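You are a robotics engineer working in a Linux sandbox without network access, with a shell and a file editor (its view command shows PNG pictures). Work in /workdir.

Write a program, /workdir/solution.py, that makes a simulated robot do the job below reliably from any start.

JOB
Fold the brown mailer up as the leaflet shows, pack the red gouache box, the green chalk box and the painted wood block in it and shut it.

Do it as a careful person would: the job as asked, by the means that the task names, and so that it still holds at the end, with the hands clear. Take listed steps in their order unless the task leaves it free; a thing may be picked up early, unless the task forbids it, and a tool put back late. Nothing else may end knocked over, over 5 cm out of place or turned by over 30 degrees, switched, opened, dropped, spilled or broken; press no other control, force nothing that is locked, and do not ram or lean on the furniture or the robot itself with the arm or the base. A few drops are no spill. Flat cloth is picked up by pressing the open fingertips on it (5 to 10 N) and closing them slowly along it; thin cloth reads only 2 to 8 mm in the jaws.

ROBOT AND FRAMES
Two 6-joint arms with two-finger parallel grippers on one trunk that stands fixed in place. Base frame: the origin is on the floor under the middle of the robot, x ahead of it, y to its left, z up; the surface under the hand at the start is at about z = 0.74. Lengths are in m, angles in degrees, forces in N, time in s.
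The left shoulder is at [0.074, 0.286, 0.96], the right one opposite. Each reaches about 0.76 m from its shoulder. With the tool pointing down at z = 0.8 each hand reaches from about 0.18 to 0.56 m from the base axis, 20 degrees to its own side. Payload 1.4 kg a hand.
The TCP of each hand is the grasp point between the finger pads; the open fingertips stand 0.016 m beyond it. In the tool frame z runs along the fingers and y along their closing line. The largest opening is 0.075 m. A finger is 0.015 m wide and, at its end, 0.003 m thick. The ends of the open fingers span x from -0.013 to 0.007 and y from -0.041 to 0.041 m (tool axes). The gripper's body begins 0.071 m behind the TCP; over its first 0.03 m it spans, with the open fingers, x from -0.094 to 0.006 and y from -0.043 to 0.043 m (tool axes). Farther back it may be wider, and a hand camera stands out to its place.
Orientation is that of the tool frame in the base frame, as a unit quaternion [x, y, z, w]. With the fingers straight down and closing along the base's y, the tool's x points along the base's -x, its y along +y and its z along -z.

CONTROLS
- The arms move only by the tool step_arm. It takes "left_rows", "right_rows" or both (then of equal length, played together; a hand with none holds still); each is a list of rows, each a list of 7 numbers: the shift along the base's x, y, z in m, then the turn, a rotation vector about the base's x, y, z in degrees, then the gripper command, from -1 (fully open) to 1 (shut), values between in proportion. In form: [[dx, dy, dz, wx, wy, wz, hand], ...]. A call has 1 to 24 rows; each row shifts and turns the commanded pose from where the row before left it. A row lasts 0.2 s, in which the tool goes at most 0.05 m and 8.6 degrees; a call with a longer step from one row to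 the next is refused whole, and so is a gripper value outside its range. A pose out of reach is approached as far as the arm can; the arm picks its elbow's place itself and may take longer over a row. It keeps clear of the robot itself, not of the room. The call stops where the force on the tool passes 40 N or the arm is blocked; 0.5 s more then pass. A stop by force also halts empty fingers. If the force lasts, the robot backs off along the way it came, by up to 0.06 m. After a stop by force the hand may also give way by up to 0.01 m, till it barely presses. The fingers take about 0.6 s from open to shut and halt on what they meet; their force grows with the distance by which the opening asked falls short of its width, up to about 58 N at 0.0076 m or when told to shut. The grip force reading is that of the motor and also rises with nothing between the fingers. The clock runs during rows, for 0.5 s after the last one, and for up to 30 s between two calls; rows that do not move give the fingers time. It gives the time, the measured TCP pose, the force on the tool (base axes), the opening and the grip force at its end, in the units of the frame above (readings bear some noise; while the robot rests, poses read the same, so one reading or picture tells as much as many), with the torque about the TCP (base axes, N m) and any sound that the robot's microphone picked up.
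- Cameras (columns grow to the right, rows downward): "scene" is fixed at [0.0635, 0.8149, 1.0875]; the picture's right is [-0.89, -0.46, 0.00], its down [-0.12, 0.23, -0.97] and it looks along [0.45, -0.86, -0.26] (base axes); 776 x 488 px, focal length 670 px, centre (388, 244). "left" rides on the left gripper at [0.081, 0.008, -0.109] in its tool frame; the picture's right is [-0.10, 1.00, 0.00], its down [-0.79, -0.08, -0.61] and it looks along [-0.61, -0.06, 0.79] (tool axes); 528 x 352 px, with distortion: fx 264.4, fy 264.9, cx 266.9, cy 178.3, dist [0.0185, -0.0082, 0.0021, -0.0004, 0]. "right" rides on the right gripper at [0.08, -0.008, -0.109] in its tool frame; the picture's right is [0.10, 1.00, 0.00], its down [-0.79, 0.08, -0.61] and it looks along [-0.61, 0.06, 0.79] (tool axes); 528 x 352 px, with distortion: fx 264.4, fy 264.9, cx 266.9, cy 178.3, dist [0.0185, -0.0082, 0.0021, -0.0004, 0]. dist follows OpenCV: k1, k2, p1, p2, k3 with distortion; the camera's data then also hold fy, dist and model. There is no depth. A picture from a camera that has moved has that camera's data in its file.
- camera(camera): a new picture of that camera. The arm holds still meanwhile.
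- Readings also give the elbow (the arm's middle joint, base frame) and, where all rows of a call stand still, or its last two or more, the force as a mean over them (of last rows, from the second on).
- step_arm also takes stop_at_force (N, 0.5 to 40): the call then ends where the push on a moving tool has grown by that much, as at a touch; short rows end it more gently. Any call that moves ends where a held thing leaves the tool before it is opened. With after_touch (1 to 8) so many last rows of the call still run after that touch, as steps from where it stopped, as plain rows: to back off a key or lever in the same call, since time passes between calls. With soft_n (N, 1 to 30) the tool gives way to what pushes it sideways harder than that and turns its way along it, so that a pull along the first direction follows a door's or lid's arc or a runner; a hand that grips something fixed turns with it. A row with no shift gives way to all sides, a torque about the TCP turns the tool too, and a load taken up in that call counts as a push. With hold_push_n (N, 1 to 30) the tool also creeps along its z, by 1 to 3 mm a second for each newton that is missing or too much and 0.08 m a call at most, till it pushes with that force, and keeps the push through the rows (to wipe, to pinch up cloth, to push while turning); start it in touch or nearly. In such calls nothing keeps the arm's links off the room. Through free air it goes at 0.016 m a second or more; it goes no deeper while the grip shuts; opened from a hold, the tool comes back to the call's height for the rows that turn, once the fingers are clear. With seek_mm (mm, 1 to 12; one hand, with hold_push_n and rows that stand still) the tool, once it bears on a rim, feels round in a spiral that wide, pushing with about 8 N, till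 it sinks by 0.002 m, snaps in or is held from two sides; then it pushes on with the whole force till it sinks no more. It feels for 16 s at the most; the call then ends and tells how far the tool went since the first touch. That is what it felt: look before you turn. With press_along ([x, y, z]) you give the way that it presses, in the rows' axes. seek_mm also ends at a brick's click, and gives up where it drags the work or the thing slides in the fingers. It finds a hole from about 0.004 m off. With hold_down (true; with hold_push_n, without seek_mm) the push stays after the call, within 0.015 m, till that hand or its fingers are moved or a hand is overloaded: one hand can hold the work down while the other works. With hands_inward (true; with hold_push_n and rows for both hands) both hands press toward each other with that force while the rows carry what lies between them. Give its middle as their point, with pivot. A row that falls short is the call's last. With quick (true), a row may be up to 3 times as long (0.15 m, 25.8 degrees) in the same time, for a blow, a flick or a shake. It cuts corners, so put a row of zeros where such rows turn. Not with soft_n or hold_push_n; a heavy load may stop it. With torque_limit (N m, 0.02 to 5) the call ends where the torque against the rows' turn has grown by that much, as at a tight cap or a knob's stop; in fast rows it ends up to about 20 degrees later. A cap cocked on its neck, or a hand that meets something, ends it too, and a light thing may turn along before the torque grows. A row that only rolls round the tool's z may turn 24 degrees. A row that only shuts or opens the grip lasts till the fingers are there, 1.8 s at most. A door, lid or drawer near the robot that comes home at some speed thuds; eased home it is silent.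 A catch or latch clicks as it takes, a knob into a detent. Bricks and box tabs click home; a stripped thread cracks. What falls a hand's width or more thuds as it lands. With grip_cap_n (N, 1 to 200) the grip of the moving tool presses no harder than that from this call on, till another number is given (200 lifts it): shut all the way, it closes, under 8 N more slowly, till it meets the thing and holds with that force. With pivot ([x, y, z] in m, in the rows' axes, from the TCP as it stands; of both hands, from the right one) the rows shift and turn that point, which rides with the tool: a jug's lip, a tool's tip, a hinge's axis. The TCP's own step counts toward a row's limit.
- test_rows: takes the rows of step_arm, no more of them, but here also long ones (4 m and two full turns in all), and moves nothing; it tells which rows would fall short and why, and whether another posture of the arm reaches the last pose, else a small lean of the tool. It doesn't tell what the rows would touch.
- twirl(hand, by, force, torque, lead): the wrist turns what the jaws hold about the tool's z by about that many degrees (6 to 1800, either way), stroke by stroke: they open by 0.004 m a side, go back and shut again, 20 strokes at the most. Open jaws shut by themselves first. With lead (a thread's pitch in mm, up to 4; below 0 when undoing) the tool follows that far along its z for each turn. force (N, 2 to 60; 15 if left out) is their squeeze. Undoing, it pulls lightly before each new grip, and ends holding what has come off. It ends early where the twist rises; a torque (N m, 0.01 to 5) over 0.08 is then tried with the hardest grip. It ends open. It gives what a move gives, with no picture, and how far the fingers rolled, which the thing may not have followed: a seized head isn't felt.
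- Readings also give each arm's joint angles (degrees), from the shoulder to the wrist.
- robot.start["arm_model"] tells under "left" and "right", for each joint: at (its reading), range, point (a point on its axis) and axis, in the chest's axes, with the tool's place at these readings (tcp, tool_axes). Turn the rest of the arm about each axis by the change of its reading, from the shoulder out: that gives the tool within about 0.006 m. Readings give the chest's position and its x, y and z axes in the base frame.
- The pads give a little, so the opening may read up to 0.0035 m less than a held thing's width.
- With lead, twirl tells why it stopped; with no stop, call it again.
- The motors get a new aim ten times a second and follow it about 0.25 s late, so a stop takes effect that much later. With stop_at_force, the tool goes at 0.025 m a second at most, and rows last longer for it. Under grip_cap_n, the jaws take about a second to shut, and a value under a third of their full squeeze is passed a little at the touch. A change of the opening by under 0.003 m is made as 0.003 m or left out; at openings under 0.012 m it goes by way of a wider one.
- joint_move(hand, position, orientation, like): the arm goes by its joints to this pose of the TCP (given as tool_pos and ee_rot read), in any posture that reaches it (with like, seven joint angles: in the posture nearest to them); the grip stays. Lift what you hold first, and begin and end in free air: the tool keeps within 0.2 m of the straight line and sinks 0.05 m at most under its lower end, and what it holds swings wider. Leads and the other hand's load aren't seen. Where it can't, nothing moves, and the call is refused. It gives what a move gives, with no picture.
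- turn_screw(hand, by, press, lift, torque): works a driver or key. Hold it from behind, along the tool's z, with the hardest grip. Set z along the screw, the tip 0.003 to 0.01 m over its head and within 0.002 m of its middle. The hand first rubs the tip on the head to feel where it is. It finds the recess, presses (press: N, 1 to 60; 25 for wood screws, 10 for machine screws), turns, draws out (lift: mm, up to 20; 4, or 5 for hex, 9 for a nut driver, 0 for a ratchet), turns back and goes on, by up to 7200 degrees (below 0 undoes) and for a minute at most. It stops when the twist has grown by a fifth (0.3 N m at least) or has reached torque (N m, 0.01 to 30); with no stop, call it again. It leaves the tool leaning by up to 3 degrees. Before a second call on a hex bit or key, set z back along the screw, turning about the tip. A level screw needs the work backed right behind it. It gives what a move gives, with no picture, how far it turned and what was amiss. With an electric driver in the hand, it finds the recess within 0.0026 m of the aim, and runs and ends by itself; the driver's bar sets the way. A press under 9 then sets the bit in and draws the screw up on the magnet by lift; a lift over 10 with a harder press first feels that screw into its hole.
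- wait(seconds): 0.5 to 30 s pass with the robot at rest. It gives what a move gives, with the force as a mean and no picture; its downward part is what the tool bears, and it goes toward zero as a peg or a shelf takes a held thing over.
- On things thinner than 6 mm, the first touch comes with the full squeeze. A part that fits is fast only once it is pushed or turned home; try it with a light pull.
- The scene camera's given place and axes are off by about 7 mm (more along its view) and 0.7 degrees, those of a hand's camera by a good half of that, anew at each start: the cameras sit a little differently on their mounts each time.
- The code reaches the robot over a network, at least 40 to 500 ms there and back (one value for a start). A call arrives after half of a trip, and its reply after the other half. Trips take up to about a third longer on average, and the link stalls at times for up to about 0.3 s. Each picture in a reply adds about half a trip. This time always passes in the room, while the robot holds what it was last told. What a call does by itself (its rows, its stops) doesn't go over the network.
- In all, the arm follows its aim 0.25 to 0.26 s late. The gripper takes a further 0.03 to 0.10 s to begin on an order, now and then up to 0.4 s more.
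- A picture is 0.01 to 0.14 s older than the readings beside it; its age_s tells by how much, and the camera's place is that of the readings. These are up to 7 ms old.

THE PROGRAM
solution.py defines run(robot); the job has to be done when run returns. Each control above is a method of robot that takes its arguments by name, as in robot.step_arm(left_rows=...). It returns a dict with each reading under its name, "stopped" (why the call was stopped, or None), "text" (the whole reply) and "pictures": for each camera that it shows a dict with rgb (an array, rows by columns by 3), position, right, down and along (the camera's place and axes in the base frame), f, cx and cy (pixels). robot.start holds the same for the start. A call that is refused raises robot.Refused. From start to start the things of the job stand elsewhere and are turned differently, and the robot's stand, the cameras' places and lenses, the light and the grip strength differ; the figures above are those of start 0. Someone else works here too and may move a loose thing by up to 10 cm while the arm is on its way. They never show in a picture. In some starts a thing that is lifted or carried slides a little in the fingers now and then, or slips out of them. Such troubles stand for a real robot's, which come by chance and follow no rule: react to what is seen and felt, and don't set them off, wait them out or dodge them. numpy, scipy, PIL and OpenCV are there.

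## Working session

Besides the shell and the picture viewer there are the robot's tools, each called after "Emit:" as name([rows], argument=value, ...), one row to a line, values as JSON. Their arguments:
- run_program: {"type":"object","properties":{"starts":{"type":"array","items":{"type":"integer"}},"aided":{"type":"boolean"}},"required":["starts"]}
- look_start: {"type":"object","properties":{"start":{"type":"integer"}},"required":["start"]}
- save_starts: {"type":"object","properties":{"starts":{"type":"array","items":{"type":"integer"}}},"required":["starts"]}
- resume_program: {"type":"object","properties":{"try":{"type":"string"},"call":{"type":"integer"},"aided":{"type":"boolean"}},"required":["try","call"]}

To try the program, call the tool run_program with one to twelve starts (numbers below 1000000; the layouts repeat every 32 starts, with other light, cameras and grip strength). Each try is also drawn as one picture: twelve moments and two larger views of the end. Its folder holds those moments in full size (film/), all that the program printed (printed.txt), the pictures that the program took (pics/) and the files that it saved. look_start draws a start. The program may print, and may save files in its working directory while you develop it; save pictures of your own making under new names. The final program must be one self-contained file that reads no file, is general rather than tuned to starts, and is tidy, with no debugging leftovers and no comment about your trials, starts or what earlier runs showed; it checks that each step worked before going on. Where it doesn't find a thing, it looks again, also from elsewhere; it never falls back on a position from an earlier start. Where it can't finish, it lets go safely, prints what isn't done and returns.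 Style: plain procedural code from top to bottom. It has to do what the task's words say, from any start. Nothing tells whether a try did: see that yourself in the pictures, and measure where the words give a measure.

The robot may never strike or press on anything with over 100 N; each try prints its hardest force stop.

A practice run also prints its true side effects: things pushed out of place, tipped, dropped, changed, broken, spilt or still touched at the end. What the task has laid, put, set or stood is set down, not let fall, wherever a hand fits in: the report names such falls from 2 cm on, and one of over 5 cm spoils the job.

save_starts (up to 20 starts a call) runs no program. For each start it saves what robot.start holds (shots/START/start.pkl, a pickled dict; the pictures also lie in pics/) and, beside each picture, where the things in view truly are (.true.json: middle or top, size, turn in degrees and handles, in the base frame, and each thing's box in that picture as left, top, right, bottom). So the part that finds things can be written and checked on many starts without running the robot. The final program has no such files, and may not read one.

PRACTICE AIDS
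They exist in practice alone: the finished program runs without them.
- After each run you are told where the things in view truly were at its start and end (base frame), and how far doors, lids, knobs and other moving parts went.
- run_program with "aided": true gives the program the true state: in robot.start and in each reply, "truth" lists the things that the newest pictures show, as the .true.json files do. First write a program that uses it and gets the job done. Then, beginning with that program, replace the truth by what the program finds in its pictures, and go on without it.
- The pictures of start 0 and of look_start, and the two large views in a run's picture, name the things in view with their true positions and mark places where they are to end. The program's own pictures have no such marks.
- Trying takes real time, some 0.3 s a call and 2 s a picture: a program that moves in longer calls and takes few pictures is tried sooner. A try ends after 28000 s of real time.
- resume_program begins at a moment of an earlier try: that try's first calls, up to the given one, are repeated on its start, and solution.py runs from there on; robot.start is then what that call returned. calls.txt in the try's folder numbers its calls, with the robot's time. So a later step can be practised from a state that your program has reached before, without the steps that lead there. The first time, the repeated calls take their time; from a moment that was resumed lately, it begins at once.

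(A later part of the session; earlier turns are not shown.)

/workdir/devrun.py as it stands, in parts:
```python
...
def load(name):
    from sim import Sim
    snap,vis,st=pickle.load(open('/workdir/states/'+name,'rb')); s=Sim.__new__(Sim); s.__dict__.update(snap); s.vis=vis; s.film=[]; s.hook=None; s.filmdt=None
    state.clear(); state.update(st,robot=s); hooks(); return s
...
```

Emit:
run_program(starts=[0,7,15], aided=true)

```text
start 0: the program ran to its end; ended at 121 s after 64 calls; force stops 0; side effects: none; picture: runs/055_start0/film.png
truly, at the start (base frame, m): brown mailer middle [0.508, -0.066, 0.741], turned 19.0 degrees; red gouache box middle [0.404, -0.341, 0.748], turned 2.0 degrees; brown mailer inside top [0.507, -0.062, 0.743], turned 19.0 degrees; green chalk box middle [0.543, -0.325, 0.748], turned -10.0 degrees; painted wood block middle [0.441, 0.316, 0.748], turned -42.0 degrees; brown mailer left inner wall middle [0.319, -0.132, 0.741], turned to 0.0 degrees (shut 90.0, open 0.0); brown mailer left wall top middle [0.354, -0.12, 0.741], turned to 0.0 degrees (shut 90.0, open 0.0); brown mailer left lid wing middle [0.349, 0.07, 0.741], turned to 0.0 degrees (shut 90.0, open 0.0); brown mailer left outer wall middle [0.389, -0.107, 0.741], turned to -0.0 degrees (shut 90.0, open 0.0); brown mailer left front ear middle [0.431, -0.188, 0.741], turned to -0.0 degrees (shut 90.0, open 0.0); brown mailer left back ear middle [0.372, -0.018, 0.741], turned to 0.0 degrees (shut 90.0, open 0.0); brown mailer lid middle [0.448, 0.104, 0.741], turned to -0.0 degrees (shut 90.0, open 0.0); brown mailer tuck flap middle [0.42, 0.185, 0.741], turned to -0.0 degrees (shut 90.0, open 0.0); brown mailer back wall middle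 [0.478, 0.02, 0.741], turned to -0.0 degrees (shut 90.0, open 0.0); brown mailer front wall middle [0.538, -0.152, 0.741], turned to 0.0 degrees (shut 90.0, open 0.0); brown mailer right lid wing middle [0.548, 0.139, 0.741], turned to 0.0 degrees (shut 90.0, open 0.0)
truly, at the end (base frame, m): brown mailer middle [0.508, -0.066, 0.741], turned 19.0 degrees; red gouache box middle [0.404, -0.341, 0.748], turned 2.0 degrees; brown mailer inside top [0.507, -0.062, 0.743], turned 19.0 degrees; green chalk box middle [0.543, -0.325, 0.748], turned -10.0 degrees; painted wood block middle [0.441, 0.316, 0.748], turned -42.0 degrees; brown mailer right lid wing middle [0.548, 0.139, 0.741], turned to 0.0 degrees (shut 90.0, open 0.0); brown mailer tuck flap middle [0.42, 0.185, 0.741], turned to -0.0 degrees (shut 90.0, open 0.0); brown mailer left front ear middle [0.431, -0.188, 0.741], turned to -0.0 degrees (shut 90.0, open 0.0); brown mailer lid middle [0.448, 0.104, 0.741], turned to -0.0 degrees (shut 90.0, open 0.0); brown mailer front wall middle [0.538, -0.152, 0.741], turned to 0.0 degrees (shut 90.0, open 0.0); brown mailer left outer wall middle [0.389, -0.107, 0.741], turned to -0.0 degrees (shut 90.0, open 0.0); brown mailer right back ear middle [0.585, 0.056, 0.741], turned to 0.0 degrees (shut 90.0, open 0.0); brown mailer back wall middle [0.478, 0.02, 0.741], turned to -0.0 degrees (shut 90.0, open 0.0); brown mailer left wall top middle [0.354, -0.12, 0.741], turned to 0.0 degrees (shut 90.0, open 0.0); brown mailer left lid wing middle [0.349, 0.07, 0.741], turned to 0.0 degrees (shut 90.0, open 0.0); brown mailer right front ear middle [0.644, -0.113, 0.741], turned to -0.0 degrees (shut 90.0, open 0.0)
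truly, parts that move: brown mailer left inner wall turns from 90 (shut) to 0 (open) degrees: 0 at the start, 0 to 0 on the way, 0 at the end; brown mailer left wall top turns from 90 (shut) to 0 (open) degrees: 0 at the start, 0 to 0 on the way, 0 at the end; brown mailer left lid wing turns from 90 (shut) to 0 (open) degrees: 0 at the start, 0 to 0 on the way, 0 at the end; brown mailer left outer wall turns from 90 (shut) to 0 (open) degrees: -0 at the start, -0 to -0 on the way, -0 at the end; brown mailer left front ear turns from 90 (shut) to 0 (open) degrees: -0 at the start, -0 to -0 on the way, -0 at the end; brown mailer left back ear turns from 90 (shut) to 0 (open) degrees: 0 at the start, 0 to 0 on the way, 0 at the end; brown mailer lid turns from 90 (shut) to 0 (open) degrees: -0 at the start, -0 to -0 on the way, -0 at the end; brown mailer tuck flap turns from 90 (shut) to 0 (open) degrees: -0 at the start, -0 to -0 on the way, -0 at the end

start 7: the program ran to its end; ended at 128 s after 64 calls; force stops 0; side effects: none; picture: runs/055_start7/film.png
truly, at the start (base frame, m): brown mailer middle [0.416, 0.035, 0.741], turned -122.0 degrees; red gouache box middle [0.313, -0.257, 0.748], turned 9.0 degrees; brown mailer inside top [0.419, 0.033, 0.743], turned -122.0 degrees; green chalk box middle [0.411, -0.271, 0.748], turned -135.0 degrees; painted wood block middle [0.383, 0.428, 0.748], turned 93.0 degrees; brown mailer right wall top middle [0.33, -0.105, 0.741], turned to 0.0 degrees (shut 90.0, open 0.0); brown mailer right inner wall middle [0.311, -0.136, 0.741], turned to 0.0 degrees (shut 90.0, open 0.0); brown mailer right outer wall middle [0.35, -0.072, 0.741], turned to -0.0 degrees (shut 90.0, open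 0.0); brown mailer right front ear middle [0.281, -0.014, 0.741], turned to -0.0 degrees (shut 90.0, open 0.0); brown mailer right back ear middle [0.433, -0.108, 0.741], turned to 0.0 degrees (shut 90.0, open 0.0); brown mailer front wall middle [0.339, 0.082, 0.741], turned to 0.0 degrees (shut 90.0, open 0.0); brown mailer left front ear middle [0.398, 0.178, 0.741], turned to -0.0 degrees (shut 90.0, open 0.0); brown mailer right lid wing middle [0.515, -0.149, 0.741], turned to 0.0 degrees (shut 90.0, open 0.0); brown mailer back wall middle [0.494, -0.013, 0.741], turned to -0.0 degrees (shut 90.0, open 0.0); brown mailer left outer wall middle [0.481, 0.142, 0.741], turned to -0.0 degrees (shut 90.0, open 0.0); brown mailer left wall top middle [0.501, 0.174, 0.741], turned to 0.0 degrees (shut 90.0, open 0.0)
truly, at the end (base frame, m): brown mailer middle [0.416, 0.035, 0.741], turned -122.0 degrees; red gouache box middle [0.313, -0.257, 0.748], turned 9.0 degrees; brown mailer inside top [0.419, 0.033, 0.743], turned -122.0 degrees; green chalk box middle [0.411, -0.271, 0.748], turned -135.0 degrees; painted wood block middle [0.383, 0.428, 0.748], turned 93.0 degrees; brown mailer right lid wing middle [0.515, -0.149, 0.741], turned to 0.0 degrees (shut 90.0, open 0.0); brown mailer left wall top middle [0.501, 0.174, 0.741], turned to 0.0 degrees (shut 90.0, open 0.0); brown mailer left outer wall middle [0.481, 0.142, 0.741], turned to -0.0 degrees (shut 90.0, open 0.0); brown mailer left inner wall middle [0.521, 0.206, 0.741], turned to 0.0 degrees (shut 90.0, open 0.0); brown mailer right back ear middle [0.433, -0.108, 0.741], turned to 0.0 degrees (shut 90.0, open 0.0); brown mailer left front ear middle [0.398, 0.178, 0.741], turned to -0.0 degrees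 (shut 90.0, open 0.0); brown mailer lid middle [0.57, -0.06, 0.741], turned to -0.0 degrees (shut 90.0, open 0.0); brown mailer left back ear middle [0.551, 0.084, 0.741], turned to 0.0 degrees (shut 90.0, open 0.0); brown mailer back wall middle [0.494, -0.013, 0.741], turned to -0.0 degrees (shut 90.0, open 0.0); brown mailer tuck flap middle [0.643, -0.105, 0.741], turned to -0.0 degrees (shut 90.0, open 0.0); brown mailer right outer wall middle [0.35, -0.072, 0.741], turned to -0.0 degrees (shut 90.0, open 0.0)
truly, parts that move: brown mailer right wall top turns from 90 (shut) to 0 (open) degrees: 0 at the start, 0 to 0 on the way, 0 at the end; brown mailer right inner wall turns from 90 (shut) to 0 (open) degrees: 0 at the start, 0 to 0 on the way, 0 at the end; brown mailer right outer wall turns from 90 (shut) to 0 (open) degrees: -0 at the start, -0 to -0 on the way, -0 at the end; brown mailer right front ear turns from 90 (shut) to 0 (open) degrees: -0 at the start, -0 to -0 on the way, -0 at the end; brown mailer right back ear turns from 90 (shut) to 0 (open) degrees: 0 at the start, 0 to 0 on the way, 0 at the end; brown mailer front wall turns from 90 (shut) to 0 (open) degrees: 0 at the start, 0 to 0 on the way, 0 at the end; brown mailer left front ear turns from 90 (shut) to 0 (open) degrees: -0 at the start, -0 to -0 on the way, -0 at the end; brown mailer right lid wing turns from 90 (shut) to 0 (open) degrees: 0 at the start, 0 to 0 on the way, 0 at the end

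start 15: the program ran to its end; ended at 116 s after 64 calls; force stops 0; side effects: none; picture: runs/055_start15/film.png
truly, at the start (base frame, m): brown mailer middle [0.4, -0.052, 0.741], turned -86.0 degrees; red gouache box middle [0.382, -0.353, 0.748], turned -162.0 degrees; brown mailer inside top [0.404, -0.051, 0.743], turned -86.0 degrees; green chalk box middle [0.55, -0.374, 0.748], turned -155.0 degrees; painted wood block middle [0.47, 0.342, 0.748], turned 14.0 degrees; brown mailer left front ear middle [0.303, 0.055, 0.741], turned to -0.0 degrees (shut 90.0, open 0.0); brown mailer left outer wall middle [0.391, 0.074, 0.741], turned to -0.0 degrees (shut 90.0, open 0.0); brown mailer left wall top middle [0.389, 0.111, 0.741], turned to 0.0 degrees (shut 90.0, open 0.0); brown mailer left inner wall middle [0.386, 0.149, 0.741], turned to 0.0 degrees (shut 90.0, open 0.0); brown mailer front wall middle [0.309, -0.058, 0.741], turned to 0.0 degrees (shut 90.0, open 0.0); brown mailer left back ear middle [0.482, 0.067, 0.741], turned to 0.0 degrees (shut 90.0, open 0.0); brown mailer right front ear middle [0.318, -0.17, 0.741], turned to -0.0 degrees (shut 90.0, open 0.0); brown mailer back wall middle [0.491, -0.045, 0.741], turned to -0.0 degrees (shut 90.0, open 0.0); brown mailer right outer wall middle [0.408, -0.177, 0.741], turned to -0.0 degrees (shut 90.0, open 0.0); brown mailer left lid wing middle [0.573, 0.065, 0.741], turned to 0.0 degrees (shut 90.0, open 0.0); brown mailer right wall top middle [0.411, -0.215, 0.741], turned to 0.0 degrees (shut 90.0, open 0.0)
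truly, at the end (base frame, m): brown mailer middle [0.4, -0.052, 0.741], turned -86.0 degrees; red gouache box middle [0.382, -0.353, 0.748], turned -162.0 degrees; brown mailer inside top [0.404, -0.051, 0.743], turned -86.0 degrees; green chalk box middle [0.55, -0.374, 0.748], turned -155.0 degrees; painted wood block middle [0.47, 0.342, 0.748], turned 14.0 degrees; brown mailer right back ear middle [0.497, -0.158, 0.741], turned to 0.0 degrees (shut 90.0, open 0.0); brown mailer right outer wall middle [0.408, -0.177, 0.741], turned to -0.0 degrees (shut 90.0, open 0.0); brown mailer right wall top middle [0.411, -0.215, 0.741], turned to 0.0 degrees (shut 90.0, open 0.0); brown mailer left back ear middle [0.482, 0.067, 0.741], turned to 0.0 degrees (shut 90.0, open 0.0); brown mailer left inner wall middle [0.386, 0.149, 0.741], turned to 0.0 degrees (shut 90.0, open 0.0); brown mailer right inner wall middle [0.413, -0.252, 0.741], turned to 0.0 degrees (shut 90.0, open 0.0); brown mailer left wall top middle [0.389, 0.111, 0.741], turned to 0.0 degrees (shut 90.0, open 0.0); brown mailer right lid wing middle [0.587, -0.144, 0.741], turned to 0.0 degrees (shut 90.0, open 0.0); brown mailer left lid wing middle [0.573, 0.065, 0.741], turned to 0.0 degrees (shut 90.0, open 0.0); brown mailer left outer wall middle [0.391, 0.074, 0.741], turned to -0.0 degrees (shut 90.0, open 0.0); brown mailer back wall middle [0.491, -0.045, 0.741], turned to -0.0 degrees (shut 90.0, open 0.0)
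truly, parts that move: brown mailer left front ear turns from 90 (shut) to 0 (open) degrees: -0 at the start, -0 to -0 on the way, -0 at the end; brown mailer left outer wall turns from 90 (shut) to 0 (open) degrees: -0 at the start, -0 to -0 on the way, -0 at the end; brown mailer left wall top turns from 90 (shut) to 0 (open) degrees: 0 at the start, 0 to 0 on the way, 0 at the end; brown mailer left inner wall turns from 90 (shut) to 0 (open) degrees: 0 at the start, 0 to 0 on the way, 0 at the end; brown mailer front wall turns from 90 (shut) to 0 (open) degrees: 0 at the start, 0 to 0 on the way, 0 at the end; brown mailer left back ear turns from 90 (shut) to 0 (open) degrees: 0 at the start, 0 to 0 on the way, 0 at the end; brown mailer right front ear turns from 90 (shut) to 0 (open) degrees: -0 at the start, -0 to -0 on the way, -0 at the end; brown mailer back wall turns from 90 (shut) to 0 (open) degrees: -0 at the start, -0 to -0 on the way, -0 at the end
```

```bash
cd /workdir; cat > fr.py <<'E'
import pickle,glob,numpy as np
np.set_printoptions(precision=2,suppress=True,linewidth=200)
for f in sorted(glob.glob('runs/055*/fr.pkl')):
    L=pickle.load(open(f,'rb'))
    for h in(1,-1):
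        D=[l for l in L if l[0]==h]; q,hd,c,r,r2=[np.array([l[i] for l in D]) for i in range(2,7)]; J=np.array([l[1] for l in D])
        out=[]
        for j in range(6):
            ok=abs(hd[:,j])>.99; A=np.c_[-hd[ok,j],np.ones(ok.sum())]; y=(r-c)[ok,j]; x=np.linalg.lstsq(A,y,rcond=None)[0]; out.append((*x,(y-A@x).std()))
        o=np.array(out).T; print(f[5:16],h,'lag',o[0],'bias',o[1],'res',o[2],'creep',np.sqrt(((r2-r)[J==2]**2).mean(0)))
E
python3 fr.py
```

```text
055_start0/ 1 lag [0.36 1.47 1.26 2.14 1.44 1.4 ] bias [-0.02  0.1   0.31 -0.05 -0.03 -0.09] res [0.14 0.28 0.29 0.72 0.31 0.55] creep [0.05 0.09 0.33 1.08 0.39 0.56]
055_start0/ -1 lag [0.34 1.54 1.11 1.87 1.35 1.5 ] bias [ 0.    0.23  0.13 -0.06  0.06 -0.05] res [0.09 0.28 0.26 0.66 0.32 0.6 ] creep [0.07 0.04 0.07 0.84 0.36 0.51]
055_start15 1 lag [0.45 1.46 1.07 1.92 1.65 1.23] bias [-0.13  0.1   0.12  0.12 -0.08 -0.18] res [0.17 0.29 0.31 0.74 0.37 0.54] creep [0.08 0.07 0.13 0.81 0.4  0.53]
055_start15 -1 lag [0.49 1.35 1.12 2.03 1.41 1.39] bias [ 0.    0.    0.22  0.03  0.03 -0.11] res [0.14 0.32 0.36 0.67 0.35 0.5 ] creep [0.05 0.12 0.18 0.89 0.37 0.45]
055_start7/ 1 lag [0.41 1.42 1.24 2.16 1.63 1.36] bias [-0.07  0.14  0.14  0.06 -0.07 -0.06] res [0.13 0.33 0.22 0.79 0.33 0.64] creep [0.05 0.09 0.18 0.93 0.42 0.52]
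055_start7/ -1 lag [0.51 1.5  1.15 1.97 1.36 1.51] bias [ 0.01  0.12  0.21 -0.2   0.02  0.01] res [0.13 0.28 0.31 0.82 0.32 0.67] creep [0.06 0.14 0.22 1.   0.39 0.51]
```

```bash
cd /workdir && ls && wc -l motion.py vision.py steps.py devrun.py
```

```text
__pycache__
acts.py
avg.py
cal1.py
cal10.py
cal2.py
cal3.py
cal4.py
cal5.py
cal6.py
cal7.py
cal8.py
cal9.py
cal_obs.pkl
clr.py
col.py
dev.py
devrun.py
dry.py
env.py
exp1.py
exp2.py
exp3.py
exp4.py
fing.py
fing2.py
fit0.py
flaps.pkl
fr.py
g1.py
g2.py
geo.py
gre.pkl
guard.py
it1.py
it2.py
k1.py
k2.py
kin0.py
lag.py
last
loc.py
motion.py
motion_v1.py
pai.pkl
pics
plot.py
rect.py
red.pkl
runs
sheet.py
shots
shut.pkl
sim.py
solution.py
start0
states
steps.py
steps_v1.py
t1.py
t10.py
t11.py
t12.py
t13.py
t14.py
t1b.py
t2.py
t20.py
t3.py
t4.py
t5.py
t6.py
t7.py
t8.py
t9.py
v
vision.py
vision_v1.py
vt.py
vt2.py
  232 motion.py
  361 vision.py
  765 steps.py
  167 devrun.py
 1525 total
```

```bash
cd /workdir && cat motion.py
```

```text
import re
import numpy as np
from scipy.spatial.transform import Rotation

HANDS = {1: 'left', -1: 'right'}       # a hand is named by the sign of y on its side
TABLE = 740.0
FINGER_TIP = 16.0
OPEN = 75.0
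LIMITS = np.array([[-148, 173], [-88, 118], [2, 175], [-88, 88], [2, 178], [-118, 118.0]])
STIFFNESS = np.array([80, 80, 80, 10, 10, 10.0])
FRICTION_LAG = np.array([0.3, 1.45, 1.0, 1.7, 1.5, 1.8])
FLANGE = np.array([[0, 0, 1.0], [0, 1, 0], [-1, 0, 0]])
PALM = np.array([6, 0, -87.0])
DOWN = np.diag([-1.0, 1, -1])
state = {}


def note(tag, hand=None): pass


class Trouble(Exception):
    pass


def sin(angle):
    return np.sin(np.radians(angle))


def cos(angle):
    return np.cos(np.radians(angle))


def rot_x(angle):
    c, s = cos(angle), sin(angle)
    return np.array([[1, 0, 0], [0, c, -s], [0, s, c]])


def rot_y(angle):
    c, s = cos(angle), sin(angle)
    return np.array([[c, 0, s], [0, 1, 0], [-s, 0, c]])


def rot_z(angle):
    c, s = cos(angle), sin(angle)
    return np.array([[c, -s, 0], [s, c, 0], [0, 0, 1]])


def turn_vector(rot):
    return Rotation.from_matrix(rot).as_rotvec(degrees=True)


def turn_matrix(vector):
    return Rotation.from_rotvec(vector, degrees=True).as_matrix()


def wrap(angle, period=360):
    return (angle + period / 2) % period - period / 2


def forward(hand, q):
    rot = rot_z(-hand * q[0])
    pos = np.array([60, 300 * hand, 960.0]) + rot @ [20, 0, 0]
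    rot = rot @ rot_y(q[1])
    pos = pos + rot @ [0, 0, 264]
    rot = rot @ rot_y(q[2] - 90)
    pos = pos + rot @ [245, 0, 60]
    rot = rot @ rot_y(q[3])
    pos = pos + rot @ [74, 0, 0]
    rot = rot @ rot_z(hand * (q[4] - 90)) @ rot_x(-hand * q[5])
    return pos + rot @ [166.3, 0, -44], rot @ FLANGE


def room_in_joints(q):
    return min((q - LIMITS[:, 0]).min(), (LIMITS[:, 1] - q).min())


def inverse(hand, pos, rot):
    wrist = pos - 166.3 * rot[:, 2] - 44 * rot[:, 0] - [60, 300 * hand, 960]
    azimuth = np.degrees(np.arctan2(wrist[1], wrist[0]))
    m = rot_z(-azimuth) @ rot @ FLANGE.T
    pitch, yaw, roll = np.degrees([np.arctan2(-m[2, 0], m[0, 0]), np.arcsin(m[1, 0]), np.arctan2(-m[1, 2], m[1, 1])])
    out, up = np.hypot(wrist[0], wrist[1]) - 20 - 74 * cos(pitch), wrist[2] + 74 * sin(pitch)
    span, forearm = np.hypot(out, up), np.hypot(245, 60)
    rise = np.arctan2(up, out) + np.arccos(min(1, (264 ** 2 + span ** 2 - forearm ** 2) / (528 * span)))
    dip = np.degrees(np.arctan2(60, 245) - np.arctan2(up - 264 * np.sin(rise), out - 264 * np.cos(rise)))
    rise = np.degrees(rise)
    q = np.array([-hand * azimuth, 90 - rise, dip + rise, pitch - dip, 90 + hand * yaw, -hand * roll])
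    return q, min(room_in_joints(q), 264 + forearm - span)


def tip_of(hand, q):
    pos, rot = forward(hand, q)
    return pos + FINGER_TIP * rot[:, 2], rot


def reading(hand, name):
    return np.array(state['reply'][HANDS[hand] + '_' + name])


def read_pose(hand):
    return 1000 * reading(hand, 'tool_pos'), Rotation.from_quat(reading(hand, 'ee_rot')).as_matrix()


def read_joints(hand):
    return inverse(hand, *read_pose(hand))[0]


def true_tip(hand, q):
    at, rot = tip_of(hand, q + state[hand]['offsets'])
    return at + state[hand]['shift'], rot


def read_tip(hand):
    return true_tip(hand, read_joints(hand))


def read_gap(hand):
    return 1000 * float(reading(hand, 'finger_gap'))


def start_from_readings(hand):
    arm = state[hand]
    at, rot = read_tip(hand)
    gap = arm['aim']['gap'] if 'aim' in arm else read_gap(hand)
    arm.update(command=(*read_pose(hand), gap), joints=read_joints(hand), heading=np.zeros(6))
    arm['aim'] = dict(at=at, rot=rot, gap=gap, push=np.zeros(3), contact=np.zeros(3))


def path(hand, keys):
    points = [state[hand]['aim']]
    for key in keys:
        first = points[-1]
        last = {name: np.asarray(key.get(name, first[name]), float) for name in first}
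        turn = turn_vector(last['rot'] @ first['rot'].T)
        rows = int(np.ceil(max(np.linalg.norm(last['at'] - first['at']) / key.get('step', 35), np.linalg.norm(turn) / 7,
                               abs(last['gap'] - first['gap']) / 25, key.get('rows', 1))))
        for t in np.arange(1, rows + 1) / rows:
            point = {name: first[name] + t * (last[name] - first[name]) for name in ('at', 'gap', 'push', 'contact')}
            points.append(dict(point, rot=turn_matrix(t * turn) @ first['rot']))
    return points[1:]


def joints_for(hand, at, rot):
    """Joint angles that put the fingertips at a place. Where a joint's range ends, the tool is tilted a little."""
    sideways = np.cross(at - [60, 300 * hand, 0], [0, 0, 1])
    for tilt in sorted(range(-15, 16), key=abs):
        tilted = turn_matrix(tilt * sideways / np.linalg.norm(sideways)) @ rot
        q, margin = inverse(hand, at - FINGER_TIP * tilted[:, 2], tilted)
        margin = min(margin, room_in_joints(q - state[hand]['offsets']) - 2)
        if margin > 0:
            state['margin'] = min(state.get('margin', 99), margin - abs(tilt))
            return q
    raise Trouble('a place is out of reach of the %s arm %s %s %s' % (HANDS[hand], at.round(), q.round(), margin))


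def command_for(hand, point):
    arm = state[hand]
    q = joints_for(hand, point['at'] - arm['shift'], point['rot'])
    contacts = np.array([at + rot @ point['contact'] for at, rot in (tip_of(hand, q + 0.01 * axis) for axis in np.eye(7, 6))])
    levers = (contacts[:6] - contacts[6]) / np.radians(0.01) / 1000
    q = q - arm['offsets']
    arm['heading'] = np.clip(arm['heading'] + (q - arm['joints']) / 0.25, -1, 1)
    arm['joints'], arm['aim'] = q, point
    lead = FRICTION_LAG * arm['heading'] + np.degrees(levers @ point['push'] / STIFFNESS)
    return forward(hand, np.clip(q + lead, *(LIMITS + [0.3, -0.3]).T))


def rows_through(poses):
    """Rows that take each hand through its commanded poses, and for each row the number of the pose that it heads for."""
    rows, targets = {hand: [] for hand in poses}, []
    for i in range(1, max(map(len, poses.values()))):
        steps = {}
        for hand, p in poses.items():
            a, b = p[min(i - 1, len(p) - 1)], p[min(i, len(p) - 1)]
            steps[hand] = (b[0] - a[0]) / 1000, turn_vector(b[1] @ a[1].T), np.clip(1 - 2 * b[2] / OPEN, -1, 1)
        parts = int(max(max(np.linalg.norm(shift) / 0.049, np.linalg.norm(turn) / 8.5) for shift, turn, _ in steps.values())) + 1
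        targets += [i] * parts
        for hand, (shift, turn, grip) in steps.items():
            rows[hand] += [np.r_[shift / parts, turn / parts, grip].tolist()] * parts
    return rows, targets


def play(poses, options):
    """Gives the number of the pose at which the robot stopped, or None."""
    rows, targets = rows_through(poses)
    for first in range(0, len(targets), 24):
        reply = state['robot'].step_arm(**{HANDS[hand] + '_rows': rows[hand][first:first + 24] for hand in rows}, **options)
        state['reply'] = reply
        state['clicks'] = state.get('clicks', 0) + reply['text'].count('click')
        if reply['stopped'] or 'out of reach' in reply['text']:
            row = re.search(r'row (\d+)', reply['text'])
            return targets[first + (int(row[1]) - 1 if row else 0)]


def between(first, last, count):
    turn = turn_vector(last[1] @ first[1].T)
    return [(first[0] + t * (last[0] - first[0]), turn_matrix(t * turn) @ first[1], last[2]) for t in np.linspace(0, 1, count + 1)]


def move_both(keys, **options):
    """A cap on the grip slows the fingers, so it is lifted unless they hold something.
    After a stop the robot takes its measured poses as commanded ones, so both hands go on from there."""
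    if not any(state[hand]['aim']['gap'] == 0 and read_gap(hand) > 1.5 for hand in keys):
        options.setdefault('grip_cap_n', 200)
    poses = {hand: [state[hand]['command']] + [(*command_for(hand, point), point['gap']) for point in path(hand, keys[hand])] for hand in keys}
    for hand in keys:
        state[hand]['command'] = poses[hand][-1]
    for attempt in range(4):
        stop = play(poses, options)
        if stop is None:
            return
        reason = state['reply']['text'].split('\n')[-1]
        note('STOP ' + reason[:70])
        if not state['reply']['stopped'] or (attempt and 'left the tool' not in reason):
            break
        rest = {hand: poses.get(hand, [])[stop:] or [state[hand]['command']] for hand in HANDS}
        poses = {hand: between(read_pose(hand), rest[hand][0], 4) + rest[hand][1:] for hand in HANDS}
    for hand in HANDS:
        start_from_readings(hand)
    raise Trouble('a move was cut short: ' + reason)


def move(hand, *keys, **options):
    move_both({hand: keys}, **options)


def shut(hand, force):
    move(hand, dict(gap=0), dict(rows=3), grip_cap_n=force)


def pause(seconds):
    state['reply'] = state['robot'].wait(seconds=seconds)
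```

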